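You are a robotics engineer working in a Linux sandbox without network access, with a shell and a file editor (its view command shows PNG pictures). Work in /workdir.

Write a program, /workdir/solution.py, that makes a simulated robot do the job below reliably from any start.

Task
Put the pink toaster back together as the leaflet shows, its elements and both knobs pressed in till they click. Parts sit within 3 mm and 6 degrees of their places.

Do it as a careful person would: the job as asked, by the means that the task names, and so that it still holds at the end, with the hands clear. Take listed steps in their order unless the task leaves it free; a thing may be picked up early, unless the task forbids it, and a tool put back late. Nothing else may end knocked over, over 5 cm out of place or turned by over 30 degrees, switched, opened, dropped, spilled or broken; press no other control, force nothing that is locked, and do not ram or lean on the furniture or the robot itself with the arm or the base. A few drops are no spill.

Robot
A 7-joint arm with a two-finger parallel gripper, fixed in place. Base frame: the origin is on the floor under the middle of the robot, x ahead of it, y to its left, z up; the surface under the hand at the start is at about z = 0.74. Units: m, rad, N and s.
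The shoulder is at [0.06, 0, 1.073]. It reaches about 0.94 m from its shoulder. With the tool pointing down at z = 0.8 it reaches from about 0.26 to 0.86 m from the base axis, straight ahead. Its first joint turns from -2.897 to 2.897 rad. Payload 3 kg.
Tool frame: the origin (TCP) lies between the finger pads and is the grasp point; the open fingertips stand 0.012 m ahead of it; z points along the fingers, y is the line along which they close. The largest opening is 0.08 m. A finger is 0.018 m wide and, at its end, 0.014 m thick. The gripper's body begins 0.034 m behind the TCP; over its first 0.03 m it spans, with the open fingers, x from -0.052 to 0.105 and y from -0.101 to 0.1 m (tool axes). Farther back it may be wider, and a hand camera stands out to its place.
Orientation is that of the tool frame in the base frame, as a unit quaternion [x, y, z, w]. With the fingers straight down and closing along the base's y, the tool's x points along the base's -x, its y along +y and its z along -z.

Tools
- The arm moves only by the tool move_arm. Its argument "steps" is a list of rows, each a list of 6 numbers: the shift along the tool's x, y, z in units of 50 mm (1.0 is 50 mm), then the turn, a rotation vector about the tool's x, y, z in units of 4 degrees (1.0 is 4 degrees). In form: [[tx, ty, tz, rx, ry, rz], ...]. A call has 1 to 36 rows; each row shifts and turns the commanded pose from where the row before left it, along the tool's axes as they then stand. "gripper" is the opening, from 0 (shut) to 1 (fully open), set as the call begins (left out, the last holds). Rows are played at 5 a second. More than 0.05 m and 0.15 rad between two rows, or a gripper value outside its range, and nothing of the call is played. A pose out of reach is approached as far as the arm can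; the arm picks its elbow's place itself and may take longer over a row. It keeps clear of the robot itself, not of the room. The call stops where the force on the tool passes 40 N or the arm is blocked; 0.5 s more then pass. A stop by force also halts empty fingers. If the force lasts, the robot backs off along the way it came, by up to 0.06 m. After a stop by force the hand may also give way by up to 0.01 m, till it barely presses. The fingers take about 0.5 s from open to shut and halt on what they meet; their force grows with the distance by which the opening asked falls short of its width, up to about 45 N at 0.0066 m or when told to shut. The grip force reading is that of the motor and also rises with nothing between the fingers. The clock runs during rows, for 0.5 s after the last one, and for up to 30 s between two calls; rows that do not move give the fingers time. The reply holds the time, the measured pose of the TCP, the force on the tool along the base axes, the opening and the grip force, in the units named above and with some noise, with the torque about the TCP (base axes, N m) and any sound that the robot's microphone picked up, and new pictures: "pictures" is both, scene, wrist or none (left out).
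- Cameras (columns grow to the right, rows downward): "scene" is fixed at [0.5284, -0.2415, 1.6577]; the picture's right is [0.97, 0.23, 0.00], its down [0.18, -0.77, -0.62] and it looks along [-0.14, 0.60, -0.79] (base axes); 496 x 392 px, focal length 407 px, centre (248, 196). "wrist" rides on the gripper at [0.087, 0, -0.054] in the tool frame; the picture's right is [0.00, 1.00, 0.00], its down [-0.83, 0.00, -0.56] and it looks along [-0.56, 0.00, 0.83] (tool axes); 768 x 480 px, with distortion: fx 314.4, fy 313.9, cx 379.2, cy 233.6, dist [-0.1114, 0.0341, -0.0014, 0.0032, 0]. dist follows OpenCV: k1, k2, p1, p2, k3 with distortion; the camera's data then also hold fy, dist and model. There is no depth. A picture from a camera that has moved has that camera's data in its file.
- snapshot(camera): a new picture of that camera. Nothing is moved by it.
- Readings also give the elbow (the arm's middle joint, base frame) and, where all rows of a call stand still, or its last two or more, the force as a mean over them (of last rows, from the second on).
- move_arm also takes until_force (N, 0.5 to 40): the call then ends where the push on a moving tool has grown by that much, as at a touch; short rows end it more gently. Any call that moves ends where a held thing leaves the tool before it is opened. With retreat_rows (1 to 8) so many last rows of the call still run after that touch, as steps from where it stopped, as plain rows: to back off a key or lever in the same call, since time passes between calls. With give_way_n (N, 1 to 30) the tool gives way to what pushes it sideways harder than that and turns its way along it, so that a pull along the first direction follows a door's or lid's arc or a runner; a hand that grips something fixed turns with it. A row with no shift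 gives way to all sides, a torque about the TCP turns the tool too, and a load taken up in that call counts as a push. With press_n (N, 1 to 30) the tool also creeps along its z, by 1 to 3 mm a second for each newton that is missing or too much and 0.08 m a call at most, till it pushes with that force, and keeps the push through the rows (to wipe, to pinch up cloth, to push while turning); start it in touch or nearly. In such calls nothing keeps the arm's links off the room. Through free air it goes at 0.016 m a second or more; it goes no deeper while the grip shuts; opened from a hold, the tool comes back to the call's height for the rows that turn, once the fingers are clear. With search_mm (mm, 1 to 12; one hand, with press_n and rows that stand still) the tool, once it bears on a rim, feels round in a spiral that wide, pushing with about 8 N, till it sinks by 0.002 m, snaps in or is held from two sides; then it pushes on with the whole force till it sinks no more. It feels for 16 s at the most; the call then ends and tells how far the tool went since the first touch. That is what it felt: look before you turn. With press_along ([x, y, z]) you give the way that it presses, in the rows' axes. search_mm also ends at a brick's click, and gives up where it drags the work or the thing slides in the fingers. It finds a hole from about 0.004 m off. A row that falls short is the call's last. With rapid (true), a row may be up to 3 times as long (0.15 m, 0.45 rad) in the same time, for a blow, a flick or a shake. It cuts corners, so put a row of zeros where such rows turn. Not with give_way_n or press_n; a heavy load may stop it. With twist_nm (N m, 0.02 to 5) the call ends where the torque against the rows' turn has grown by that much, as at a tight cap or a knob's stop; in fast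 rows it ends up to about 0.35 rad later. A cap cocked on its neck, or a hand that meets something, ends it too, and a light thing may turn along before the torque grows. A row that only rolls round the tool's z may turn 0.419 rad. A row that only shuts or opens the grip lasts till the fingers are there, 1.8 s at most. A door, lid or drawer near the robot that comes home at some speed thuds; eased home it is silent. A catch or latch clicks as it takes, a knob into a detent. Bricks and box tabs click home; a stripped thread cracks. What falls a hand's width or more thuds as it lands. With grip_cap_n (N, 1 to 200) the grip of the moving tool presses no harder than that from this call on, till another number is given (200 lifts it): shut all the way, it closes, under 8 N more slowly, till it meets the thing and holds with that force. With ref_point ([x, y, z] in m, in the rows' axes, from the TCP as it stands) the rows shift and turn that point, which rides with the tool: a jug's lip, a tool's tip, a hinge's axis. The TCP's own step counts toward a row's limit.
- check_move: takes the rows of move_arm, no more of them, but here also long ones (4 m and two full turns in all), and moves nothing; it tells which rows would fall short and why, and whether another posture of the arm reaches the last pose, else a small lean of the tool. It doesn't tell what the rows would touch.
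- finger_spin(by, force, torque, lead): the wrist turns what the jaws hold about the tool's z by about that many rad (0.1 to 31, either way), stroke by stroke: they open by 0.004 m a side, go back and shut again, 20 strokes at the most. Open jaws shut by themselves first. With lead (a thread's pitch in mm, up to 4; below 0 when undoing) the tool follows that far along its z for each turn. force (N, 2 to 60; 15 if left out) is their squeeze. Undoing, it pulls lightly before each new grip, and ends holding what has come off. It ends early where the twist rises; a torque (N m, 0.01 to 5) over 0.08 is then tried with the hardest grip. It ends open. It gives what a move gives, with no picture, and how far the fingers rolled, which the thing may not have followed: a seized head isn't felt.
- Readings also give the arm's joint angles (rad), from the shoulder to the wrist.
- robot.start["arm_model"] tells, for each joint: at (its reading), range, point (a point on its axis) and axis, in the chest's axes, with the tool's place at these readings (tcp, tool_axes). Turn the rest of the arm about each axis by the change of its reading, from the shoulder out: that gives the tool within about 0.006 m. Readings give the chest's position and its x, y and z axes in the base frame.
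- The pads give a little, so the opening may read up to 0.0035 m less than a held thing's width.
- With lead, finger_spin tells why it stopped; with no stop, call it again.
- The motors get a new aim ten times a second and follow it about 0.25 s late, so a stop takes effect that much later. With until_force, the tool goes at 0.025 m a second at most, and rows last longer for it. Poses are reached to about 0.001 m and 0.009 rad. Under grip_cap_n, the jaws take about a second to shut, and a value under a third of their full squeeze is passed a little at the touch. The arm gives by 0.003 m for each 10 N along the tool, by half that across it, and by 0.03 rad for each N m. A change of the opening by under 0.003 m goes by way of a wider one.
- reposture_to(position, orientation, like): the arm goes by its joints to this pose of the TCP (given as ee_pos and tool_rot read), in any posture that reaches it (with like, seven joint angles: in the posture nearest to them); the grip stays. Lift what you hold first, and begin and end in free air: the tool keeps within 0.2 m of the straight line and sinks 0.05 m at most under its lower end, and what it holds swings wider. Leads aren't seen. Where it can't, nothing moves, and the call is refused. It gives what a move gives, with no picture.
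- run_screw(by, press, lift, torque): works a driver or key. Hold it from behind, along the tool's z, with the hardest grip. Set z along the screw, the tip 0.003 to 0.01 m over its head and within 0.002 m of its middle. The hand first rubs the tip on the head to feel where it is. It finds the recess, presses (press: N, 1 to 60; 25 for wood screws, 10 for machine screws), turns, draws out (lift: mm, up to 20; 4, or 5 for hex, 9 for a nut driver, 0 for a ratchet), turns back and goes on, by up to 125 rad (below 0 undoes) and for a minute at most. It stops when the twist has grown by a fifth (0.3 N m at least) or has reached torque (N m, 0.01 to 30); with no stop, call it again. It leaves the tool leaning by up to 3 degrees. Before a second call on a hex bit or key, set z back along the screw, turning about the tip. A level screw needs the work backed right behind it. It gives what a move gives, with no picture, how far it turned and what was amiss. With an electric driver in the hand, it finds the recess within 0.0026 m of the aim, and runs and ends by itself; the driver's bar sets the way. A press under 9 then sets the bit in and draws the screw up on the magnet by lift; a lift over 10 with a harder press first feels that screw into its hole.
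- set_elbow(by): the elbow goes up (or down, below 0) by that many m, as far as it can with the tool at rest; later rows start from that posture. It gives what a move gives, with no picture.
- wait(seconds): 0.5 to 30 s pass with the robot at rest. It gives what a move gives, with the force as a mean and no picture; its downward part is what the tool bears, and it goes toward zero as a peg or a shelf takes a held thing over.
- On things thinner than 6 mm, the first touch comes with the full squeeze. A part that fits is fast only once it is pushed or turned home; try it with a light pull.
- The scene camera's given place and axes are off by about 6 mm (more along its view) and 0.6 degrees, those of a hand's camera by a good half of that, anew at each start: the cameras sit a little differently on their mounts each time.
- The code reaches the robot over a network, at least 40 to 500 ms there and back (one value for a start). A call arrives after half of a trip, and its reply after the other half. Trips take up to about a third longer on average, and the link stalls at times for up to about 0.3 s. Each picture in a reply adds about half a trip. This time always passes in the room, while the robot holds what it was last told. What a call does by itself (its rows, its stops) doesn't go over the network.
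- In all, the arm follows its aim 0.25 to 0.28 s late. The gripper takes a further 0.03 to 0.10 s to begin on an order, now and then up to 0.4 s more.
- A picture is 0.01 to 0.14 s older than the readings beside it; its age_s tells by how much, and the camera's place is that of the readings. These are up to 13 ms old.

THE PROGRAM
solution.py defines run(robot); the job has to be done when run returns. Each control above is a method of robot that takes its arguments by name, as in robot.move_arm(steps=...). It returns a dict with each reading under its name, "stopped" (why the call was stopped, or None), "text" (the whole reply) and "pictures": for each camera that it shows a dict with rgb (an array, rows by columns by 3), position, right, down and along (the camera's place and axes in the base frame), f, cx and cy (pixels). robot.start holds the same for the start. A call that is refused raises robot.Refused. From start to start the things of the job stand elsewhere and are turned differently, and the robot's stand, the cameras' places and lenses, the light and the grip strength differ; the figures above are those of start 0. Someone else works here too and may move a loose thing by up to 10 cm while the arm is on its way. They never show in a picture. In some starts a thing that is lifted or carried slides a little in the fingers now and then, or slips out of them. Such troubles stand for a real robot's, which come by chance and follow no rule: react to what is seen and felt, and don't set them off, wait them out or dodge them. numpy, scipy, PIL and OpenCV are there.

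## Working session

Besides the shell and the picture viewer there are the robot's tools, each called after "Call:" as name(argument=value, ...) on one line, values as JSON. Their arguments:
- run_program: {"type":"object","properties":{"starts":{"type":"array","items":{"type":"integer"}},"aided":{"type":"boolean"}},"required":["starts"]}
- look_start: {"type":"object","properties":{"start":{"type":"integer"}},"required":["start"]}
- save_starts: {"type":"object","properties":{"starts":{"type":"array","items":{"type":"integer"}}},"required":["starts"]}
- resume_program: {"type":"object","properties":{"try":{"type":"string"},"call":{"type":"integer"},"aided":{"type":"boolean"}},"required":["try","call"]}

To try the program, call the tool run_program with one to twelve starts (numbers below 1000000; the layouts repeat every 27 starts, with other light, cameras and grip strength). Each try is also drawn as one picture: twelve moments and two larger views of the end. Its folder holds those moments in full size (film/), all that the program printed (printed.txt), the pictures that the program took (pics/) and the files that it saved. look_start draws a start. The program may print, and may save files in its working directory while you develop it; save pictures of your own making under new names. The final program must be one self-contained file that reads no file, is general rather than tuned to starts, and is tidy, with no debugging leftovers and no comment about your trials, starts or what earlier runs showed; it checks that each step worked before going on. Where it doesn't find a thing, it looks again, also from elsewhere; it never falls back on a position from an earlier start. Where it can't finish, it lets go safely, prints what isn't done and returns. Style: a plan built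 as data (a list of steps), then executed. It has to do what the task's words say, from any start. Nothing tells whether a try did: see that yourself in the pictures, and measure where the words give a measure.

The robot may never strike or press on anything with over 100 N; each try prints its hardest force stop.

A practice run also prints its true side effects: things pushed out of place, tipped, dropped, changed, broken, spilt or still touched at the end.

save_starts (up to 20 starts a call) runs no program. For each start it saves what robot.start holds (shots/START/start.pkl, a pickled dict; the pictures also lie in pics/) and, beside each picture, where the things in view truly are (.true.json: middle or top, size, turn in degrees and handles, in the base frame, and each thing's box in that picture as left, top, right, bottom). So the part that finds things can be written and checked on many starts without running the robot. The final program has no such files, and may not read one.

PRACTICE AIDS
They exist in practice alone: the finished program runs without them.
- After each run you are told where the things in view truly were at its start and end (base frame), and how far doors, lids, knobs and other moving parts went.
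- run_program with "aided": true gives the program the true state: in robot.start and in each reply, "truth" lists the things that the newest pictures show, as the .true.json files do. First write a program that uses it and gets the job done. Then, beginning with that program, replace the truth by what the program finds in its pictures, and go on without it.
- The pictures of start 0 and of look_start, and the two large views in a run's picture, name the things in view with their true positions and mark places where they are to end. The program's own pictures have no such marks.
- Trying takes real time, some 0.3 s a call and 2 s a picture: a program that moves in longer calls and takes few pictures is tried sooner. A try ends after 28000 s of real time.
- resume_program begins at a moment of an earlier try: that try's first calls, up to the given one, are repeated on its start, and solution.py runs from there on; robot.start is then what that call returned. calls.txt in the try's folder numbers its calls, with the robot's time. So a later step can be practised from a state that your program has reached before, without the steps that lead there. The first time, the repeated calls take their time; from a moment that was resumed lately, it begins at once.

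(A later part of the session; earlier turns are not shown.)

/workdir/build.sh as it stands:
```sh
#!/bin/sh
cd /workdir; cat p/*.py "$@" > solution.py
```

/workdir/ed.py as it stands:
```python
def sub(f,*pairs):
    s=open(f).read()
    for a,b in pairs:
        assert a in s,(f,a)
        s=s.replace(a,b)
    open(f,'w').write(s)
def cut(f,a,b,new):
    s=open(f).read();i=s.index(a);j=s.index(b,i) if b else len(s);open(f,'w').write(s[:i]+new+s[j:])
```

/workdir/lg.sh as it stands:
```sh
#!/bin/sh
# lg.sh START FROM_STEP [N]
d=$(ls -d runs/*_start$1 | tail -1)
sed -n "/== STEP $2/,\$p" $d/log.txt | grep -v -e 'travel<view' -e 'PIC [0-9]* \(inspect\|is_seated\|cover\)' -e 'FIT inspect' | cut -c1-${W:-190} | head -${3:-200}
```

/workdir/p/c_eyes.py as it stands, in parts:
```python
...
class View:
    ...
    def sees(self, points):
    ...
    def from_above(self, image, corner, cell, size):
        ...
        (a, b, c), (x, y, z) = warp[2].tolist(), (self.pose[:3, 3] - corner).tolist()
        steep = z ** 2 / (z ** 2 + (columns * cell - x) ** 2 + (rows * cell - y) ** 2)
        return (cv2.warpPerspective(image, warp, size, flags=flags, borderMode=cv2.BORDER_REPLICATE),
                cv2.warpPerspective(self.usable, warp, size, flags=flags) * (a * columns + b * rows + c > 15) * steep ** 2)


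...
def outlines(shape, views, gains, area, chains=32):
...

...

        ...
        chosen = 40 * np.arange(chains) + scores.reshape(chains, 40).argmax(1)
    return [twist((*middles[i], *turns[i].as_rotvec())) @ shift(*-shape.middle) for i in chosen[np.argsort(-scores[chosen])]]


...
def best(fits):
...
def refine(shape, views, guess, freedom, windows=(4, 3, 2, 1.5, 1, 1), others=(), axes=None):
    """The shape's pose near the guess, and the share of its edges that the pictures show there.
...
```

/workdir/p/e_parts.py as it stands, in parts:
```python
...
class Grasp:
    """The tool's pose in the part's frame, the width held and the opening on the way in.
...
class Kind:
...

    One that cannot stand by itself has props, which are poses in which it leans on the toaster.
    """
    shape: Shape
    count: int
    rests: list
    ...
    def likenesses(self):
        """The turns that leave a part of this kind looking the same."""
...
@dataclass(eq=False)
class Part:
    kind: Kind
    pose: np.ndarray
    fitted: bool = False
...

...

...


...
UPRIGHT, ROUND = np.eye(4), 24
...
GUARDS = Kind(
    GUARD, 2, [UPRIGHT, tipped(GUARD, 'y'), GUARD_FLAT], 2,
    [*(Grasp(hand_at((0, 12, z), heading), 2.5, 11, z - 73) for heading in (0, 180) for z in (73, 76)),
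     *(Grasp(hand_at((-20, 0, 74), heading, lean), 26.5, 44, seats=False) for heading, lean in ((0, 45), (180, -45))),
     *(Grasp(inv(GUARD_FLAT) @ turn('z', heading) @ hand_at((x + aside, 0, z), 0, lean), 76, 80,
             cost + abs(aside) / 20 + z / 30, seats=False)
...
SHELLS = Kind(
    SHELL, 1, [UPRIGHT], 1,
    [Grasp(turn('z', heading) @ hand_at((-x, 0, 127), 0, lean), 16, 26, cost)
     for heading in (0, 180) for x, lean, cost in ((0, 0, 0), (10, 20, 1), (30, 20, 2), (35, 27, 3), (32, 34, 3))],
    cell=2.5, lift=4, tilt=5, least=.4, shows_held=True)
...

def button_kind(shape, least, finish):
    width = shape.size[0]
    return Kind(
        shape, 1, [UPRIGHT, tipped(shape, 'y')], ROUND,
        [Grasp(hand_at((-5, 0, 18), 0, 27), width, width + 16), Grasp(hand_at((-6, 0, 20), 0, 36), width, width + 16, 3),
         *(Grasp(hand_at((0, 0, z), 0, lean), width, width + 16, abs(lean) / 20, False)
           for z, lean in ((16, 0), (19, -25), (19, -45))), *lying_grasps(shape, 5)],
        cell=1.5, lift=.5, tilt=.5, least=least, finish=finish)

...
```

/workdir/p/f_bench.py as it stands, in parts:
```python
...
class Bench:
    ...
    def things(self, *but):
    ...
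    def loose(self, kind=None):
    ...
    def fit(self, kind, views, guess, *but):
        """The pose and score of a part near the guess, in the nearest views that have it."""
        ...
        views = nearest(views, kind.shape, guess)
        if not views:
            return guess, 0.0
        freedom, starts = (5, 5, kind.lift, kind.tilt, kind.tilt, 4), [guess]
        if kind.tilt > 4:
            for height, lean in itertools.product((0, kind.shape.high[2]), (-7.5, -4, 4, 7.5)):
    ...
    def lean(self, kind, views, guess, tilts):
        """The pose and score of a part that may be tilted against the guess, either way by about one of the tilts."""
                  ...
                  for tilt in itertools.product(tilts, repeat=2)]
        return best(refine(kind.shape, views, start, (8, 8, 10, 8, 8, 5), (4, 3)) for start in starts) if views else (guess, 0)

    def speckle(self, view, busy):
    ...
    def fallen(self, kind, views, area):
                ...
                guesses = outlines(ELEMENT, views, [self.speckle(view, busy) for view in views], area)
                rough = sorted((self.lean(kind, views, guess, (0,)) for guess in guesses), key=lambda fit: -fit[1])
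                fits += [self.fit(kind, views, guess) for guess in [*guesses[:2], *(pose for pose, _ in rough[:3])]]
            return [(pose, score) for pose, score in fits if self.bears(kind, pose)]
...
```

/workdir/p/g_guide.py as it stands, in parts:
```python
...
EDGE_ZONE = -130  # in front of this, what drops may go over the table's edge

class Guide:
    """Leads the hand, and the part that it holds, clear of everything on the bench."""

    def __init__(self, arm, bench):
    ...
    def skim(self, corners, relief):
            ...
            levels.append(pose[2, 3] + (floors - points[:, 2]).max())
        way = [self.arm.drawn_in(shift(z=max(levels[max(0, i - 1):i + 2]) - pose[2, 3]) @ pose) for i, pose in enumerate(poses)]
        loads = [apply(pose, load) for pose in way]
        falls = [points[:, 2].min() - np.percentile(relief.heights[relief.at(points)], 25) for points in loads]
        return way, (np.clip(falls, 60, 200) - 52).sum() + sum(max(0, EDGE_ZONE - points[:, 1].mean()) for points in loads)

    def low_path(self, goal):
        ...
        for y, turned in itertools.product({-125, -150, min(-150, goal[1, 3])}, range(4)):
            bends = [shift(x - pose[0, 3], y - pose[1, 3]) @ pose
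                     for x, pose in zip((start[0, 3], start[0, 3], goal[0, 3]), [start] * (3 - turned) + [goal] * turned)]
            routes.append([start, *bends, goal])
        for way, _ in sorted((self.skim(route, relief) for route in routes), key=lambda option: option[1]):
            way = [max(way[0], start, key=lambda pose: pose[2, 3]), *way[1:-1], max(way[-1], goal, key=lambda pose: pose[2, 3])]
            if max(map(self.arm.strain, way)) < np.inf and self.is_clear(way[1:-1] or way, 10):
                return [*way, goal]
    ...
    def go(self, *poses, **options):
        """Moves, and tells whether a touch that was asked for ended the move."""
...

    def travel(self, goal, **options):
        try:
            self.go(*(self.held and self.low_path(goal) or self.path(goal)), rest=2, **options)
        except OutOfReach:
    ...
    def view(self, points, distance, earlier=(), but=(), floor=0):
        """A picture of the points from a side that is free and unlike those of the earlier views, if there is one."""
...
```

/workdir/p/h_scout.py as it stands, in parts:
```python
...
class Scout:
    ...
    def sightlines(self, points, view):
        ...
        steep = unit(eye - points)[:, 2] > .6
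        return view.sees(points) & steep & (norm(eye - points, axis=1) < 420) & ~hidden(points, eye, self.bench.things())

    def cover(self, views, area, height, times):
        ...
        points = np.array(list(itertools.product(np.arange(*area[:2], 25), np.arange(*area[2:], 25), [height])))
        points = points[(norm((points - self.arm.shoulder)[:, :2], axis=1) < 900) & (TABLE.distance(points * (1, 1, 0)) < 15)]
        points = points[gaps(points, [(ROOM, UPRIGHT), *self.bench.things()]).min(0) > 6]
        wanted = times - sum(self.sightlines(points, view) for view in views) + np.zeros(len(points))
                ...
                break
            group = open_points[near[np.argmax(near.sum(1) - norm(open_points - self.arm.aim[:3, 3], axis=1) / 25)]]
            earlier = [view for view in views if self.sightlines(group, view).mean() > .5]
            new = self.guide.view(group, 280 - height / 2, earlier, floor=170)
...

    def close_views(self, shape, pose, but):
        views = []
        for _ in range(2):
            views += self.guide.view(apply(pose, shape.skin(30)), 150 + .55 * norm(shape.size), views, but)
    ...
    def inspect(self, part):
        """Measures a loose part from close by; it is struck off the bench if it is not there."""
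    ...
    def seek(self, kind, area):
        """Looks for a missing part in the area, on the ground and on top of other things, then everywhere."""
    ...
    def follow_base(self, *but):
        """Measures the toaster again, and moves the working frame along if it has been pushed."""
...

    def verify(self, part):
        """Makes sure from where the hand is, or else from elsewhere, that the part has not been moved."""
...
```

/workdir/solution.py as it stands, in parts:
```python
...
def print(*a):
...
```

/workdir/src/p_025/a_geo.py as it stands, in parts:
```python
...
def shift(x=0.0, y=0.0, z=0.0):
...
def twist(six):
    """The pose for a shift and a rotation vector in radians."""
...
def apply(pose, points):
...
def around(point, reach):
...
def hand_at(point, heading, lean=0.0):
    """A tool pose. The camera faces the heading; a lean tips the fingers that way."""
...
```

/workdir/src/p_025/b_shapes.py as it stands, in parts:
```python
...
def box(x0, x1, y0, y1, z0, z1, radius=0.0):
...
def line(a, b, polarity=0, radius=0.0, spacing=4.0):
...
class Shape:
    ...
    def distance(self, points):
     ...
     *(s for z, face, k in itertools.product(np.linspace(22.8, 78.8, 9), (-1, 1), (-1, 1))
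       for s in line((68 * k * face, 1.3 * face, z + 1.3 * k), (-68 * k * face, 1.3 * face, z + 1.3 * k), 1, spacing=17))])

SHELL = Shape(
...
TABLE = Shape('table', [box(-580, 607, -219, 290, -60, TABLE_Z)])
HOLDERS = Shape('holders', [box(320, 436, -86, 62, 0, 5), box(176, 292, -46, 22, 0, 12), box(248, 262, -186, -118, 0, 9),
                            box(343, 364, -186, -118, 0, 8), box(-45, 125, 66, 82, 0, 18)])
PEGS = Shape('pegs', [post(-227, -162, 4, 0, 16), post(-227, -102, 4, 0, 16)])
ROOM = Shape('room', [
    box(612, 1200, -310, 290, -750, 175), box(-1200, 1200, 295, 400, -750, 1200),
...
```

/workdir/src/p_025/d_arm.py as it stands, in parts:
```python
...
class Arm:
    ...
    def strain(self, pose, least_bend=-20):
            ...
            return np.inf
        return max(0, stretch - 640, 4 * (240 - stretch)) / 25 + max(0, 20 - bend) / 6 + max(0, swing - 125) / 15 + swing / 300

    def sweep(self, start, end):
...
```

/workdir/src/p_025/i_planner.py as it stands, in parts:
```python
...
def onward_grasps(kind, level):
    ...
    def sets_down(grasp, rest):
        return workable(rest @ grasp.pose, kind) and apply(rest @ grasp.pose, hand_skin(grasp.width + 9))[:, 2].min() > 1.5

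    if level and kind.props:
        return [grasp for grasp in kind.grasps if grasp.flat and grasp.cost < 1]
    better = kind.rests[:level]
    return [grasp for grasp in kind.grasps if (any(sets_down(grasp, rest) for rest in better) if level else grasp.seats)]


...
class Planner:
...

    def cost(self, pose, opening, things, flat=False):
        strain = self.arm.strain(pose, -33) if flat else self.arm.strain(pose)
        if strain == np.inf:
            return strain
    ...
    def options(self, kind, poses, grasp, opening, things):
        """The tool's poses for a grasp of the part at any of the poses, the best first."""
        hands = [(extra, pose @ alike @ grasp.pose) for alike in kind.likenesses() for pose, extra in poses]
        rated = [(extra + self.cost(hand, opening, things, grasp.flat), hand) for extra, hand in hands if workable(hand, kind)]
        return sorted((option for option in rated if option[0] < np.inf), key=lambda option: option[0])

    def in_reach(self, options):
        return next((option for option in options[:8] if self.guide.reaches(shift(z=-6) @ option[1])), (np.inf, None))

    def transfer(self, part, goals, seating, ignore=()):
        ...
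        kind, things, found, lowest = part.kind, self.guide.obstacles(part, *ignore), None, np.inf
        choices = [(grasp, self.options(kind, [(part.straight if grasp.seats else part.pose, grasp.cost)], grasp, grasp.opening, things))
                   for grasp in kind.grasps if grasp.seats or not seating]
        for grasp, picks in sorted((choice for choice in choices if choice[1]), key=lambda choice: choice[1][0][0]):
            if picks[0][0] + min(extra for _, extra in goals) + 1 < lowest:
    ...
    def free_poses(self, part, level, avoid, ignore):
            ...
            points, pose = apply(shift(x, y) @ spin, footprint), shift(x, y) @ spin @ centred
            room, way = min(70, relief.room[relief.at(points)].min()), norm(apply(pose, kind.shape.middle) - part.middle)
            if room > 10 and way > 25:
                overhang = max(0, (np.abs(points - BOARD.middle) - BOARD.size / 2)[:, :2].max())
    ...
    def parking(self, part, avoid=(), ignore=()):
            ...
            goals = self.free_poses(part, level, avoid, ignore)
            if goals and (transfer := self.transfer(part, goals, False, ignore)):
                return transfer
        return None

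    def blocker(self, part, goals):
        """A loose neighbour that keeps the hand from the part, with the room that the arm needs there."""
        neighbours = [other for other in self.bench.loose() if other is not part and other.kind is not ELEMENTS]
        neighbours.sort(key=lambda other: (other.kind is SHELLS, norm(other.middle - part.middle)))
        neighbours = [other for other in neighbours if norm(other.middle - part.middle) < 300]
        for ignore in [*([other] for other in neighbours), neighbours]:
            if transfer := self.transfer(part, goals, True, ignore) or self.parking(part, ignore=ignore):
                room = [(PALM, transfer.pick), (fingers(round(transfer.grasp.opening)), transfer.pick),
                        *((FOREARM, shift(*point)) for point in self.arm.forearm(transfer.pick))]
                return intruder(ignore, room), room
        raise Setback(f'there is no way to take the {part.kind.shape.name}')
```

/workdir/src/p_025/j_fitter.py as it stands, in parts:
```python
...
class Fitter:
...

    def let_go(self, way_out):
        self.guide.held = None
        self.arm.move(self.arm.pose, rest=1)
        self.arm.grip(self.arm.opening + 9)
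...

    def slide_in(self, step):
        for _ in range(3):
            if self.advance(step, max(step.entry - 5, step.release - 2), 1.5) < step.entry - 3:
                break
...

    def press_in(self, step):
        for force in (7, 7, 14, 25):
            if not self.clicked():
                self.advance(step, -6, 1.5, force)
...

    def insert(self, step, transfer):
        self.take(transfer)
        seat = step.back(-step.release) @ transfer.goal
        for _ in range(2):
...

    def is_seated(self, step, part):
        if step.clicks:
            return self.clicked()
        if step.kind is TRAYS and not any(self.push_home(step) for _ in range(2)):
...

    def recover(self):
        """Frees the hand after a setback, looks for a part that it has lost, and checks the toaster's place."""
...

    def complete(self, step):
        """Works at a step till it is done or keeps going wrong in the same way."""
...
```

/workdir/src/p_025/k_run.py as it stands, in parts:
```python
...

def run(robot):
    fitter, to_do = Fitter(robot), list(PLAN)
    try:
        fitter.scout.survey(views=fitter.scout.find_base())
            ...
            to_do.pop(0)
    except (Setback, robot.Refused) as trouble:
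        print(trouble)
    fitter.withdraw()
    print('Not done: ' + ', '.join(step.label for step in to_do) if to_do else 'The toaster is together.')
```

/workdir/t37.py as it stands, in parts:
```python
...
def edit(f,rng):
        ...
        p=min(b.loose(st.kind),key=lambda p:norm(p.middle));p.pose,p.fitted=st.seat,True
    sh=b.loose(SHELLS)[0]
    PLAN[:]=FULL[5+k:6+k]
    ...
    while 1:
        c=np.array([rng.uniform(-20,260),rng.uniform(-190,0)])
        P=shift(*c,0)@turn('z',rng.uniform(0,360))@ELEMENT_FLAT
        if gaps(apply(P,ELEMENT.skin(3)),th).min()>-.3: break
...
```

```bash
cd /workdir && W=150 ./lg.sh 486 'front element' 400 | grep -e 'creep<take' -e 'grip<take' -e 'take<park' -e '!!' -e 'travel<lower' | grep -v 'w60.* F.0 0 0. *$' | cut -c1-135 | head -48
```

```text
587 t1316 take<park [342.8 -79.9 73.4] h124 l25 F[0 0 0] w60.0
590 t1321 creep<take [343.9 -81.4 27.1] h124 l25 e[0.4 -0.3 -0. ] F[0 0 1] w60.0
591 t1323 creep<take [343.5 -81.9 21.6] h124 l25 e[-0.1 -0.8 0.5] F[1 0 1] w59.8
592 t1324 take<park [342.2 -82.1 21.7] h124 l25 e[-1.3 -0.1 0.1] F[-1 0 0] w60.0
593 t1326 grip<take [342.4 -82.1 21.6] h124 l25 F[0 0 1] w48.8
594 t1328 take<park [342.8 -81.6 41.2] h124 l25 e[-0.1 0.4 -0.4] F[-1 0 -1] w50.1
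595 t1329 travel<lower [343. -81.3 41.5] h124 l25 e[683. -177.4 3.1] F[0 0 -1] w0.2 q[0. 0.5 0.3 2.3 0.8 0.3 -1.8] b8 stopped in row 1:
!! front element: the element slipped out of the fingers
628 t1395 take<park [342.6 -80.1 71.9] h124 l25 F[0 0 0] w59.9
630 t1399 creep<take [340.8 -80.4 26.4] h124 l25 e[-1.3 0. -0.5] F[0 0 0] w59.9
631 t1401 creep<take [341.1 -79.9 21.6] h124 l25 e[-0.5 0.5 0.9] F[0 2 1] w60.2
632 t1403 take<park [341.1 -80.1 21.6] h124 l25 e[-0.1 -0.2 0. ] F[-1 1 0] w60.0
633 t1404 grip<take [341.1 -80. 21.7] h124 l25 F[0 0 0] w49.0
634 t1406 take<park [340.9 -79.9 41.8] h124 l25 e[-0.3 0.1 0.2] F[0 0 1] w49.0
635 t1413 travel<lower [-340.4 94.9 37.3] h90 l25 e[-0.4 -2.7 -1.2] F[0 0 0] w49.0 q[1.6 1.2 -0.3 1.1 -0.1 0.5 0.8] b30
653 t1442 take<park [-340.6 95.4 64.7] h90 l25 F[0 0 0] w59.8
657 t1448 creep<take [-340.9 93.3 18.8] h90 l25 e[-0.3 -1. -0. ] F[1 1 0] w59.8
658 t1450 creep<take [-340.9 93.8 11.8] h90 l25 e[-0.3 -0.2 -1. ] F[0 0 -1] w59.8
659 t1452 take<park [-341.1 93.8 10.9] h90 l25 e[-0.1 -0. -0.9] F[0 0 0] w59.8
660 t1453 grip<take [-341. 93.6 10.8] h90 l25 F[0 0 0] w49.2
661 t1455 take<park [-340.3 93.6 31.5] h90 l25 e[0.7 -0.1 0.2] F[0 0 1] w49.2
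662 t1457 travel<lower [-378.8 94.3 35.8] h90 l25 e[1.2 -1.3 0.2] F[0 0 0] w49.2 q[1.6 1.3 -0.3 0.9 -0. 0.7 0.8] b37
689 t1515 take<park [-382.2 97. 58. ] h90 l27 F[0 0 0] w60.2
691 t1519 creep<take [-382.6 96.9 12.8] h90 l28 e[-0.4 -0.8 -0. ] F[0 0 -1] w60.2
692 t1521 creep<take [-381.9 98.6 5.8] h90 l28 e[0.3 1. -1. ] F[1 0 0] w60.2
693 t1522 take<park [-382.2 98.3 5.5] h90 l28 e[-0.3 -0.3 -0.3] F[0 0 0] w60.2
694 t1525 grip<take [-382.2 98.3 5.3] h90 l28 F[0 0 0] w49.1
695 t1526 take<park [-381.2 97.6 25.1] h90 l28 e[0.9 -0.8 -0.5] F[0 -1 0] w49.1
696 t1528 travel<lower [-339.9 96.7 35.8] h90 l25 e[0.1 -0.1 -0.1] F[0 0 0] w49.1 q[1.6 1.2 -0.4 1.1 0. 0.5 0.7] b30
714 t1559 take<park [-339.8 93. 63.7] h91 l25 F[0 0 0] w60.0
717 t1564 creep<take [-337.5 90.6 18.8] h91 l25 e[1.2 -0.7 0. ] F[0 0 1] w60.0
718 t1566 creep<take [-337.5 90.9 12.9] h91 l25 e[0.8 -0.2 0.1] F[0 1 0] w60.0
719 t1567 take<park [-337.7 90.9 13. ] h91 l25 e[-0.2 -0.1 0.1] F[0 1 0] w60.0
720 t1569 grip<take [-337.5 90.3 13.4] h91 l25 F[0 0 1] w48.8
721 t1571 take<park [-337.6 90.8 32.9] h91 l25 e[-0.1 0.1 -0.2] F[-1 0 1] w48.8
722 t1573 travel<lower [-379.5 95.6 38.8] h90 l25 e[0.5 -0.1 0.4] F[0 0 -1] w48.8 q[1.6 1.3 -0.4 0.9 0.1 0.7 0.8] b38
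742 t1610 take<park [-380.7 94.5 63.6] h89 l25 F[0 0 0] w59.8
745 t1615 creep<take [-380.5 95.4 18.4] h89 l25 e[0.1 0.3 0.1] F[0 0 0] w59.8
746 t1617 creep<take [-380.7 94.1 12.5] h89 l25 e[-0.2 -1.1 0.2] F[0 0 0] w59.8
747 t1618 take<park [-380.7 94.1 12.4] h89 l25 e[0. 0. -0.1] F[0 0 0] w59.8
748 t1620 grip<take [-380.6 94.1 12.9] h89 l25 F[0 0 0] w48.7
749 t1622 take<park [-381. 95.1 31.7] h89 l25 e[-0.3 1. -0.9] F[1 0 -1] w48.7
750 t1624 travel<lower [-340.6 95.7 37.6] h90 l25 e[-0.6 -0. -0.2] F[0 0 -1] w48.7 q[1.7 1.2 -0.5 1.1 0.2 0.6 0.7] b31
768 t1653 take<park [-339.3 94.2 65.2] h90 l25 F[0 0 0] w59.9
771 t1658 creep<take [-338.3 95. 17.7] h90 l25 e[0.6 -0. -0.5] F[1 0 0] w59.9
772 t1660 creep<take [-339.4 95.6 11.7] h90 l25 e[-0.7 0.5 -0.3] F[0 0 -1] w59.9
773 t1662 take<park [-339.4 95.5 11.5] h90 l25 e[0.1 -0.1 -0.2] F[0 1 1] w59.9
774 t1663 grip<take [-339.5 95.5 11.2] h90 l25 F[0 0 0] w49.4
```

```bash
cd /workdir && export OMP_NUM_THREADS=1 && cat > e1.py <<'E'
from ed import *
sub('p/i_planner.py',
("""            if goals and (transfer := self.transfer(part, goals, False, ignore)):
                return transfer
        return None
""","""            if goals and (transfer := self.transfer(part, goals, False, ignore)):
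                return transfer
            if part.kind.props and self.onward_cost(part, part.pose, 1, ignore) < np.inf:
                break
        return None
"""),
("""        neighbours = [other for other in neighbours if norm(other.middle - part.middle) < 300]
""","""        places = [part.middle, *(prop[:3, 3] for prop in part.kind.props)]
        neighbours = [other for other in neighbours if norm(other.middle - places, axis=1).min() < 300]
"""),
("""                room = [(PALM, transfer.pick), (fingers(round(transfer.grasp.opening)), transfer.pick),
                        *((FOREARM, shift(*point)) for point in self.arm.forearm(transfer.pick))]
""","""                hands = [transfer.pick, transfer.goal @ transfer.grasp.pose][:1 + transfer.grasp.flat]
                room = [(shape, hand) for hand in hands for shape in (PALM, fingers(round(transfer.grasp.opening)))]
                room += [(FOREARM, shift(*point)) for hand in hands for point in self.arm.forearm(hand)]
"""))
E
python e1.py && ./build.sh && sed -i 's/^    sh=b.loose(SHELLS)\[0\]/    if "SH" in os.environ: b.loose(SHELLS)[0].pose=shift(80,-155);b.parts=[p for p in b.parts if not p.kind.finish or p.fitted or norm(p.middle[:2]-(80,-155))>140]/; s/c=np.array(\[rng.uniform(-20,260),rng.uniform(-190,0)\])/c=np.array([rng.uniform(-20,400),rng.uniform(-190,0)])/; s/P=shift(\*c,0)@turn/P=shift(*c,0 if c[0]<200 else 27*(c[1]<-100)+5)@turn/' t37.py && (SH=1 timeout 550 python t37.py 0 8 > /tmp/a.txt 2>&1 & timeout 550 python t37.py 12 24 > /tmp/b.txt 2>&1; wait; cat /tmp/a.txt /tmp/b.txt | sed 's/PARK element/PE/g; s/  */ /g' | cut -c1-230)
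```

```text
seed 0 el 1 [ 323. -189.] tabdir 39 L22 4s PE [ 359 -161 48] h39 l0>[-280 101 16] h90 l0 | PE [-280 93 19] h270 l-45>[-5 74 46] h270 l28
seed 1 el 1 [ 379. -163.] tabdir 72 L12 3s PE [ 394 -119 48] h72 l0>[-280 101 16] h90 l0 | PE [-280 93 19] h270 l-45>[-5 74 46] h270 l28
seed 2 el 0 [386. -60.] tabdir -129 L22 1s PE [362 -90 24] h51 l-45>[-5 74 46] h270 l28
seed 3 el 0 [ 349. -171.] tabdir 36 L21 4s PE [ 383 -146 51] h216 l-25>[-219 21 19] h240 l-25 | FAIL middle element: the shell is in the way and cannot be moved
seed 4 el 2 [387. -13.] tabdir 154 L19 3s PARK shell [ 80 -155 127] h180 l0>[-260 -5 127] h180 l0 | PE [353 3 24] h-26 l-45>[ 12 -74 46] h90 l28
seed 5 el 2 [389. -19.] tabdir 34 L18 4s PE [424 4 24] h34 l25>[-280 97 19] h90 l25 | FAIL front element: the shell is in the way and cannot be moved
seed 6 el 1 [391. -33.] tabdir 13 L12 3s PE [432 -24 24] h13 l25>[-280 97 19] h90 l25 | PE [-280 93 19] h270 l-45>[-5 74 46] h270 l28
seed 7 el 1 [357. -43.] tabdir 171 L25 3s PARK shell [ 90 -155 127] h180 l20>[-270 15 127] h180 l20 | PE [319 -37 24] h-9 l-45>[ 12 -74 46] h90 l28
seed 12 el 0 [ 378. -154.] tabdir 155 L16 1s PE [ 343 -138 51] h-25 l-45>[ 12 -74 46] h90 l28
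seed 13 el 2 [ 397. -184.] tabdir -54 L24 1s PE [ 419 -215 51] h126 l-45>[ 12 -74 46] h90 l28
seed 14 el 2 [ 281. -101.] tabdir -64 L4 1s PE [ 298 -135 51] h116 l-45>[ 12 -74 46] h90 l28
seed 15 el 2 [ 323. -125.] tabdir 106 L25 4s PE [310 -80 48] h106 l0>[ 120 -221 16] h270 l0 | PE [ 120 -213 19] h90 l-45>[ 12 -74 46] h90 l28
seed 16 el 1 [ 161. -172.] tabdir -145 L14 0s PE [ 130 -194 19] h35 l-45>[ 12 -74 46] h90 l28
seed 17 el 2 [399. -32.] tabdir 103 L20 3s PE [390 9 24] h103 l25>[ 20 -217 19] h270 l25 | PE [ 20 -213 19] h90 l-45>[ 12 -74 46] h90 l28 | HIGH element
seed 18 el 1 [ 281. -137.] tabdir 120 L24 2s PE [ 261 -101 51] h120 l25>[ 0 -217 19] h270 l25 | HIGH element | PE [ 0 -213 19] h90 l-45>[-5 74 46] h270 l28
seed 19 el 1 [ 369. -138.] tabdir 112 L15 3s PE [354 -99 51] h112 l25>[ 140 -217 19] h270 l25 | PE [ 140 -213 19] h90 l-45>[-5 74 46] h270 l28
seed 20 el 0 [394. -58.] tabdir -108 L24 1s PE [382 -94 24] h72 l-45>[-5 74 46] h270 l28
seed 21 el 2 [ 165. -190.] tabdir -176 L8 0s PE [ 127 -192 19] h4 l-45>[ 12 -74 46] h90 l28
seed 22 el 1 [ 64. -173.] tabdir -35 L20 0s PE [ 95 -195 19] h145 l-45>[-5 74 46] h270 l28
seed 23 el 2 [ 249. -166.] tabdir 131 L0 0s PE [ 224 -137 51] h-49 l-45>[ 12 -74 46] h90 l28
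```

```bash
cd /workdir && ./build.sh && awk 'length>120{print FILENAME":"FNR": "length}' p/*.py; python - <<'E'
import re,ast
s=open('solution.py').read();t=ast.parse(s)
names=set()
for n in ast.walk(t):
    if isinstance(n,(ast.FunctionDef,ast.ClassDef)): names.add(n.name)
    if isinstance(n,ast.Name) and isinstance(n.ctx,ast.Store): names.add(n.id)
    if isinstance(n,ast.Attribute) and isinstance(n.ctx,ast.Store): names.add(n.attr)
print([n for n in names if len(re.findall(r'\b'+n+r'\b',s))<2])
print([n.name for n in ast.walk(t) if isinstance(n,(ast.FunctionDef,ast.ClassDef)) and not ast.get_docstring(n) and n.end_lineno-n.lineno>5])
E
python -m pyflakes solution.py 2>&1 | head
```

```text
p/b_shapes.py:167: 123
p/b_shapes.py:185: 121
p/c_eyes.py:77: 123
p/c_eyes.py:153: 125
p/d_arm.py:150: 127
p/e_parts.py:178: 121
p/f_bench.py:107: 127
p/g_guide.py:53: 128
p/g_guide.py:56: 123
p/g_guide.py:66: 122
p/g_guide.py:69: 128
p/h_scout.py:57: 121
p/h_scout.py:62: 126
p/i_planner.py:27: 123
p/i_planner.py:32: 121
p/i_planner.py:65: 127
p/i_planner.py:74: 137
p/i_planner.py:108: 121
['run']
['Part', 'button_kind', 'run', '__init__', '__init__', '__init__', 'rate', 'travel', 'cost', 'press_in', 'insert', 'is_seated']
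python3.13: No module named pyflakes
```

```bash
cd /workdir && export OMP_NUM_THREADS=1 && cat > e1.py <<'E'
from ed import *
sub('p/h_scout.py',
("    def verify(self, part):",'''    def recheck(self, point):
        """Measures again the tall loose parts near a point, which may have been moved."""
        for part in self.bench.loose(SHELLS) + self.bench.loose(GUARDS):
            if norm((part.middle - point)[:2]) < 250 and not self.inspect(part):
                self.seek(part.kind, around(part.middle, 130))

    def verify(self, part):'''),
("""        points = points[(norm((points - self.arm.shoulder)[:, :2], axis=1) < 900) & (TABLE.distance(points * (1, 1, 0)) < 15)]
""","""        points = points[norm((points - self.arm.shoulder)[:, :2], axis=1) < 900]
        points = points[TABLE.distance(points * (1, 1, 0)) < 15]
""") ,
("""            group = open_points[near[np.argmax(near.sum(1) - norm(open_points - self.arm.aim[:3, 3], axis=1) / 25)]]
""","""            worth = near.sum(1) - norm(open_points - self.arm.aim[:3, 3], axis=1) / 25
            group = open_points[near[worth.argmax()]]
"""),
("""        return view.sees(points) & steep & (norm(eye - points, axis=1) < 420) & ~hidden(points, eye, self.bench.things())
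""","""        near = norm(eye - points, axis=1) < 420
        return view.sees(points) & steep & near & ~hidden(points, eye, self.bench.things())
"""),
("    def close_views(self, shape, pose, but):\n","    def close_views(self, shape, pose, but):\n        \"\"\"Two pictures of a shape from different sides.\"\"\"\n"))
cut('p/j_fitter.py','    def recover(self):','    def complete','''    def find_again(self, part):
        """Looks for a part that has dropped, staying above where it may have come to rest."""
        self.bench.parts.remove(part)
        area, top = around(part.middle, 150), apply(part.pose, part.kind.shape.skin(30))[:, 2].max()
        self.guide.barred = [(Shape('unseen', [box(*area, 0, top - 30)]), UPRIGHT)]
        try:
            self.scout.seek(part.kind, area)
        finally:
            self.guide.barred = []

    def recover(self):
        """Frees the hand after a setback, looks for a part that it has lost, and checks what stands nearby."""
        part, where = self.guide.held, self.arm.pose[:3, 3]
        if part and self.arm.opening > 1:
            self.put_back()
            self.scout.follow_base()
        else:
            self.guide.held = None
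            self.arm.move(shift(z=50) @ self.arm.pose, step=10)
            if part:
                self.find_again(part)
        self.scout.recheck(where)

''')
sub('p/j_fitter.py',
("    def let_go(self, way_out):\n","    def let_go(self, way_out):\n        \"\"\"Takes the load off the part, opens the fingers and backs away.\"\"\"\n"),
("    def slide_in(self, step):\n","    def slide_in(self, step):\n        \"\"\"Slides the held part along its guide, and tells whether it came to where it is let go.\"\"\"\n"),
("    def press_in(self, step):\n","    def press_in(self, step):\n        \"\"\"Presses the held part, harder each time, and tells whether it clicked.\"\"\"\n"),
("    def insert(self, step, transfer):\n","    def insert(self, step, transfer):\n        \"\"\"Takes the part, brings it into its seat and lets go of it.\"\"\"\n"),
("    def is_seated(self, step, part):\n","    def is_seated(self, step, part):\n        \"\"\"Whether the part was heard to click, or is seen to sit in its seat.\"\"\"\n"))
sub('p/k_run.py',("def run(robot):\n","def run(robot):\n    \"\"\"Carries out the plan. Whatever ends it, the hand lets go and withdraws.\"\"\"\n"),
("    except (Setback, robot.Refused) as trouble:\n        print(trouble)\n","    except Exception as trouble:\n        print(f'Stopped: {trouble}')\n"))
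sub('p/g_guide.py',
("""        way = [self.arm.drawn_in(shift(z=max(levels[max(0, i - 1):i + 2]) - pose[2, 3]) @ pose) for i, pose in enumerate(poses)]
""","""        levels = [max(levels[max(0, i - 1):i + 2]) for i in range(len(levels))]
        way = [self.arm.drawn_in(shift(z=level - pose[2, 3]) @ pose) for level, pose in zip(levels, poses)]
"""),
("""        return way, (np.clip(falls, 60, 200) - 52).sum() + sum(max(0, EDGE_ZONE - points[:, 1].mean()) for points in loads)
""","""        near_edge = sum(max(0, EDGE_ZONE - points[:, 1].mean()) for points in loads)
        return way, (np.clip(falls, 60, 200) - 52).sum() + near_edge
"""),
("""            bends = [shift(x - pose[0, 3], y - pose[1, 3]) @ pose
                     for x, pose in zip((start[0, 3], start[0, 3], goal[0, 3]), [start] * (3 - turned) + [goal] * turned)]
""","""            poses = [start] * (3 - turned) + [goal] * turned
            bends = [shift(x - pose[0, 3], y - pose[1, 3]) @ pose
                     for x, pose in zip((start[0, 3], start[0, 3], goal[0, 3]), poses)]
"""),
("""            way = [max(way[0], start, key=lambda pose: pose[2, 3]), *way[1:-1], max(way[-1], goal, key=lambda pose: pose[2, 3])]
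""","""            way = [higher(way[0], start), *way[1:-1], higher(way[-1], goal)]
"""),
("\n\nclass Guide:","\n\ndef higher(*poses):\n    return max(poses, key=lambda pose: pose[2, 3])\n\n\nclass Guide:"),
("    def travel(self, goal, **options):\n","    def travel(self, goal, **options):\n        \"\"\"Goes to the goal by a clear way; where the arm falls short, once more by the high one.\"\"\"\n"))
sub('p/i_planner.py',
("""        return workable(rest @ grasp.pose, kind) and apply(rest @ grasp.pose, hand_skin(grasp.width + 9))[:, 2].min() > 1.5
""","""        hand = rest @ grasp.pose
        return workable(hand, kind) and apply(hand, hand_skin(grasp.width + 9))[:, 2].min() > 1.5
"""),
("""    if level and kind.props:
        return [grasp for grasp in kind.grasps if grasp.flat and grasp.cost < 1]
    better = kind.rests[:level]
    return [grasp for grasp in kind.grasps if (any(sets_down(grasp, rest) for rest in better) if level else grasp.seats)]
""","""    if level == 0:
        return [grasp for grasp in kind.grasps if grasp.seats]
    if kind.props:
        return [grasp for grasp in kind.grasps if grasp.flat and grasp.cost < 1]
    return [grasp for grasp in kind.grasps if any(sets_down(grasp, rest) for rest in kind.rests[:level])]
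"""),
("    def cost(self, pose, opening, things, flat=False):\n","    def cost(self, pose, opening, things, flat=False):\n        \"\"\"How awkward and how cramped a pose is for the hand; for a flat grasp the wrist may bend farther.\"\"\"\n"),
("""        hands = [(extra, pose @ alike @ grasp.pose) for alike in kind.likenesses() for pose, extra in poses]
        rated = [(extra + self.cost(hand, opening, things, grasp.flat), hand) for extra, hand in hands if workable(hand, kind)]
""","""        hands = [(extra, pose @ alike @ grasp.pose) for alike in kind.likenesses() for pose, extra in poses]
        rated = [(extra + self.cost(hand, opening, things, grasp.flat), hand)
                 for extra, hand in hands if workable(hand, kind)]
"""),
("""        choices = [(grasp, self.options(kind, [(part.straight if grasp.seats else part.pose, grasp.cost)], grasp, grasp.opening, things))
                   for grasp in kind.grasps if grasp.seats or not seating]
""","""        choices = [(grasp, self.picks(part, grasp, things)) for grasp in kind.grasps if grasp.seats or not seating]
"""),
("    def in_reach(self, options):\n","""    def picks(self, part, grasp, things):
        pose = part.straight if grasp.seats else part.pose
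        return self.options(part.kind, [(pose, grasp.cost)], grasp, grasp.opening, things)

    def in_reach(self, options):
"""),
("""            room, way = min(70, relief.room[relief.at(points)].min()), norm(apply(pose, kind.shape.middle) - part.middle)
""","""            room = min(70, relief.room[relief.at(points)].min())
            way = norm(apply(pose, kind.shape.middle) - part.middle)
"""))
sub('p/d_arm.py',
("""        return max(0, stretch - 640, 4 * (240 - stretch)) / 25 + max(0, 20 - bend) / 6 + max(0, swing - 125) / 15 + swing / 300
""","""        reach = max(0, stretch - 640, 4 * (240 - stretch)) / 25
        return reach + max(0, 20 - bend) / 6 + max(0, swing - 125) / 15 + swing / 300
"""))
sub('p/f_bench.py',
("""                rough = sorted((self.lean(kind, views, guess, (0,)) for guess in guesses), key=lambda fit: -fit[1])
""","""                rough = sorted((self.lean(kind, views, guess, (0,)) for guess in guesses), key=lambda fit: -fit[1])
"""),
("""        return best(refine(kind.shape, views, start, (8, 8, 10, 8, 8, 5), (4, 3)) for start in starts) if views else (guess, 0)
""","""        if not views:
            return guess, 0.0
        return best(refine(kind.shape, views, start, (8, 8, 10, 8, 8, 5), (4, 3)) for start in starts)
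"""))
sub('p/e_parts.py',
("""        [Grasp(hand_at((-5, 0, 18), 0, 27), width, width + 16), Grasp(hand_at((-6, 0, 20), 0, 36), width, width + 16, 3),
""","""        [Grasp(hand_at((-5, 0, 18), 0, 27), width, width + 16),
         Grasp(hand_at((-6, 0, 20), 0, 36), width, width + 16, 3),
"""),
("class Part:\n","class Part:\n    \"\"\"One part on the bench, and how often the fingers have closed on nothing where it seems to be.\"\"\"\n"),
("def button_kind(shape, least, finish):\n","def button_kind(shape, least, finish):\n    \"\"\"The kind of the knob or of the dial.\"\"\"\n"),
("""    One that cannot stand by itself has props, which are poses in which it leans on the toaster.
""","""    One that cannot stand by itself has props, which are poses in which it leans on the toaster.
    It is searched for on a grid of the given cell; a fit may stray from a rest by about the lift
    and the tilt, and counts from the least score on. The squeeze caps the grip, in N.
"""))
sub('p/c_eyes.py',
("""                cv2.warpPerspective(self.usable, warp, size, flags=flags) * (a * columns + b * rows + c > 15) * steep ** 2)
""","""                cv2.warpPerspective(self.usable, warp, size, flags=flags) * ahead * steep ** 2)
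"""),
("        steep = z ** 2 /","        ahead = a * columns + b * rows + c > 15\n        steep = z ** 2 /"),
("""    return [twist((*middles[i], *turns[i].as_rotvec())) @ shift(*-shape.middle) for i in chosen[np.argsort(-scores[chosen])]]
""","""    ranked = chosen[np.argsort(-scores[chosen])]
    return [twist((*middles[i], *turns[i].as_rotvec())) @ shift(*-shape.middle) for i in ranked]
"""))
sub('p/b_shapes.py',
("""       for s in line((68 * k * face, 1.3 * face, z + 1.3 * k), (-68 * k * face, 1.3 * face, z + 1.3 * k), 1, spacing=17))])
""","""       for s in line(*((x * k * face, 1.3 * face, z + 1.3 * k) for x in (68, -68)), 1, spacing=17))])
"""),
("""HOLDERS = Shape('holders', [box(320, 436, -86, 62, 0, 5), box(176, 292, -46, 22, 0, 12), box(248, 262, -186, -118, 0, 9),
                            box(343, 364, -186, -118, 0, 8), box(-45, 125, 66, 82, 0, 18)])
""","""HOLDERS = Shape('holders', [
    box(320, 436, -86, 62, 0, 5), box(176, 292, -46, 22, 0, 12), box(248, 262, -186, -118, 0, 9),
    box(343, 364, -186, -118, 0, 8), box(-45, 125, 66, 82, 0, 18)])
"""))
E
python e1.py && ./build.sh && awk 'length>120{print FILENAME":"FNR": "length}' p/*.py; python t17.py 1 14 2>&1 | cut -c1-300; python t36.py 450 | head -2; cp -r p src/p_026; ./build.sh d/spy.py; python -c "import solution"; rm -rf runs/00* runs/01[0-5]*/v*.pkl 2>/dev/null
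```

```text
1 56s PARK knob [ -23 -185   19] h164 l-25>[-140 -165   19] h180 l-25 | PARK shell [-302    6  127] h180 l20>[  50 -155  127] h180 l20 | PARK spring [-279  101    6] h268 l-30>[-297   43   19] h150 l15 | PARK spring [-304   38   18] h240 l-53>[-290   15   23] h180 l37 | PARK dial [-126   97    4] h9
14 34s PARK knob [  38 -192   16] h152 l0>[-140 -175   16] h165 l0 | PARK shell [-302    6  127] h180 l20>[  50 -155  127] h180 l20 | PARK spring [-284   84   16] h270 l-45>[-262   51   28] h240 l-45
450 middl 0.52 [194.4 -12.   -0.1] rv[89.9 -0.1 -7.4] [0.3 0.2 0.1] y90 t8 0.7s
450 back  0.50 [237.4 -11.7  -0. ] rv[90.  -0.  -7.4] [ 0.5 -0.8  0. ] y90 t8 0.8s
```

```bash
cd /workdir && ls && wc -l p/*.py solution.py && cat build.sh && cat d/spy.py && ls runs | tail -20; free -m
```

```text
build.sh
cal2.npy
cal2.pkl
d
dv.py
e1.py
ed.py
fitdim.py
geo.py
lg.sh
m1.py
m2.py
mem.py
o1.txt
o2.txt
o_0.txt
o_18.txt
o_9.txt
p
pics
runs
shots
solution.py
src
start0
t1.py
t10.py
t11.py
t12.py
t13.py
t14.py
t15.py
t16.py
t17.py
t18.py
t19.py
t2.py
t20.py
t21.py
t22.py
t23.py
t24.py
t25.py
t26.py
t27.py
t28.py
t29.py
t3.py
t30.py
t31.py
t32.py
t33.py
t34.py
t35.py
t36.py
t37.py
t38.py
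t39.py
t4.py
t40.py
t41.py
t42.py
t43.py
t5.py
t6.py
t7.py
t8.py
t9.py
tab.py
v
vw.py
    78 p/a_geo.py
   261 p/b_shapes.py
   314 p/c_eyes.py
   168 p/d_arm.py
   190 p/e_parts.py
   134 p/f_bench.py
   150 p/g_guide.py
   174 p/h_scout.py
   146 p/i_planner.py
   285 p/j_fitter.py
    31 p/k_run.py
  2018 solution.py
  3949 total
#!/bin/sh
cd /workdir; cat p/*.py "$@" > solution.py


# ---- dev only
import pickle as _pk, time as _tm, sys as _sys, traceback as _tb
def log(*a):
    open('log.txt','a').write(' '.join(' '.join(str(x) for x in a).replace('array','').split()).replace('[ ','[')+'\n')
def pr(P):
    return '%s%s'%(P[:3,3].round(1),Rotation.from_matrix(P[:3,:3]).as_euler('ZYX',degrees=True).round(1))
np.set_printoptions(suppress=True,linewidth=300,precision=2)
G={}
class Spy:
    def __init__(s,robot): s.r=robot;s.start=robot.start;s.Refused=robot.Refused;s.n=0;s.truth=robot.start.get('truth');s.k=0
    def __getattr__(s,name):
        def call(**kw):
            s.n+=1;r=getattr(s.r,name)(**kw)
            if _tm.time()-G['t']>G.get('wall',3300): raise SystemExit('wall')
            if name in('set_elbow','reposture_to'): log(' ',s.n,name,'t%.0f'%r['time_s'],np.round(G['f'].arm.reply['joint angles'],1),'>',np.round(r['joint angles'],1),'dp',((np.array(r['ee_pos'])-G['f'].arm.reply['ee_pos'])*1e3).round(1),r['stopped'] or '')
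            if name=='check_move' and r.get('would fall short'): log('  short',str(r['would fall short'])[:110])
            if name=='snapshot':
                s.truth=r.get('truth');p=dict(r['pictures'][kw['camera']]);f=G['f'];a=f.arm;g=f.guide;s.k+=1
                p['png']=cv2.imencode('.png',p.pop('rgb'))[1];who=[_sys._getframe(i).f_code.co_name for i in range(2,7)]
                who=[w for w in who if w not in('view','w','close_views')][0]
                p.update(truth=s.truth,frame=a.frame,mount=a.mount,hand=a.frame@a.pose,opening=a.opening,tag=who,call=s.n,step=G.get('step'),
                         parts=[(q.kind.shape.name,q.pose,q.fitted) for q in f.bench.parts],held=g.held and (g.held.kind.shape.name,g.hold))
                _pk.dump(p,open('v%03d.pkl'%s.k,'wb'))
                log(s.n,'PIC',s.k,who,'HELD '+vs(g.held.kind,a.pose@g.hold,a.pose) if g.held else '')
            return r
        return call
def vs(kind,pose,axes=np.eye(4)):
    "truth minus estimate"
    a=G['f'].arm;th=a.robot.truth or [];th=th['things'] if isinstance(th,dict) else th;m=apply(pose,kind.shape.middle)
    T=[(apply(inv(a.frame),np.array(t['centre'])*1e3)-m,wrap(t['yaw']-yaw_of(a.frame)),t['tilt']) for t in th if kind.shape.name in t['name']]
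    s='%s %s y%.0f t%.0f'%(kind.shape.name,m.round().astype(int),yaw_of(pose),angle(pose[:3,2],(0,0,1)))
    if not T: return s
    d,y,t=min(T,key=lambda t:norm(t[0]));return s+' true+%s y%.0f t%s'%((d@axes[:3,:3]).round(1),y,t)
def hook(cls,name,after=None,before=None):
    old=getattr(cls,name)
    def w(self,*a,**k):
        if before: before(self,*a,**k)
        out=old(self,*a,**k)
        if after: after(self,out,*a,**k)
        return out
    setattr(cls,name,w)
def _moved(self,out,*poses,**kw):
    P=self.pose;L=self.reply;who=[_sys._getframe(i).f_code.co_name for i in range(2,6)];who='<'.join([w for w in who if w not in('go','w')][:2])
    extra=[v for k,v in L.items() if k in('heard','the tool went since the first touch')]
    e='e%s'%(P[:3,3]-poses[-1][:3,3]).round(1) if poses else ''
    log(' ',self.robot.n,'t%.0f'%L['time_s'],who,P[:3,3].round(1),'h%.0f l%.0f'%(self.heading(P),np.degrees(np.arctan2(-P[2,0],-P[2,2]))),e,'F%s'%self.force.round().astype(int),'w%.1f'%self.opening,
        'q%s b%.0f'%(np.round(L['joint angles'],1),self.bend(P)) if who.startswith('travel') or out and 'blocked' in out else '',(out or '')[:110].replace("the force on the tool changed by as much as was asked",'TOUCH').split(';')[0],extra or '')
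hook(Arm,'move',_moved)
hook(Fitter,'__init__',before=lambda s,r:G.update(f=s))
hook(Fitter,'complete',before=lambda s,st:(G.update(step=st.label),log('== STEP',st.label,'cpu %.0f wall %.0f'%(_tm.process_time(),_tm.time()-G['t']))))
def _fit(s,out,kind,views,guess,*but):
    G['fit']=out;who=_sys._getframe(2).f_code.co_name
    if who in('take','is_seated','inspect'): log('FIT',who,'%.2f'%out[1],vs(kind,out[0]),'d',(out[0]-guess)[:3,3].round(1))
hook(Bench,'fit',_fit)
hook(Bench,'shows',lambda s,out,p,V:log('SHOWS',out,'%.2f'%G['ref'][1],vs(p.kind,p.pose),'d',(G['ref'][0]-p.pose)[:3,3].round(1)))
_refine=refine
def refine(*a,**k): G['ref']=_refine(*a,**k);return G['ref']
hook(Scout,'inspect',lambda s,out,p:log('INSPECT',out,vs(p.kind,p.pose)))
hook(Scout,'survey',lambda s,out,*a,**k:log('SURVEY',' | '.join('%s %s'%(p.kind.shape.name,p.middle.round().astype(int)) for p in s.bench.parts)))
hook(Scout,'find_base',lambda s,out:log('BASE',pr(s.arm.frame),'mount',pr(s.arm.mount),len(out)))
def _tr(s,out,part,goals,seating,ignore=()):
    a=s.arm;hl=lambda P:'%s h%.0f l%.0f'%(P[:3,3].round().astype(int),a.heading(P),np.degrees(np.arctan2(-P[2,0],-P[2,2])))
    log('PLAN',part.kind.shape.name,'seat' if seating else 'park',len(goals),[q.kind.shape.name for q in ignore] or '',out and 'g%d %s -> %s'%(part.kind.grasps.index(out.grasp),hl(out.pick),hl(out.goal@out.grasp.pose)))
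hook(Planner,'transfer',_tr)
def _ch(s,out):
    g=s.guide
    if not g.held.kind.shows_held: s.arm.look()
    elif not np.allclose(G['hold'],g.hold): log('NEWHOLD',vs(g.held.kind,s.arm.pose@g.hold,s.arm.pose))
hook(Fitter,'check_hold',_ch,lambda s:G.update(hold=s.guide.hold))
def _rec(s):
    if s.guide.held and s.arm.opening<1.01:
        s.arm.robot.snapshot(camera='wrist');log('DROP',G['step'],vs(s.guide.held.kind,s.guide.held.pose),'from',s.taken_from[:3,3].round())
hook(Fitter,'recover',before=_rec)
_print=print
def print(*a):
    _print(*a);log('!!',*a);G['n']=G.get('n',0)+1
    if G['n']>G.get('most',8) and not a[0].startswith(('Not','The')): raise SystemExit('too many')
_run=run
def run(robot):
    G['t']=_tm.time()
    import cProfile,pstats,io;pf=cProfile.Profile();cv2.setNumThreads(1)
    try: pf.runcall(_run,Spy(robot))
    except BaseException: log(_tb.format_exc()[-400:]);_print('EXC')
    o=io.StringIO();pstats.Stats(pf,stream=o).sort_stats('cumtime').print_stats(45);open('prof.txt','w').write(o.getvalue())
    import resource;log('END cpu %.0f wall %.0f MB %d'%(_tm.process_time(),_tm.time()-G['t'],resource.getrusage(0).ru_maxrss//1024))
022_start448
022_start449
022_start450
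022_start452
022_start457
024_start461
024_start468
024_start478
024_start483
025_start486
025_start487
025_start491
025_start498
025_start500
025_start501
025_start503
025_start506
025_start508
025_start512
x023
               total        used        free      shared  buff/cache   available
Mem:            3991         405        3265          13         584        3586
Swap:              0           0           0
```

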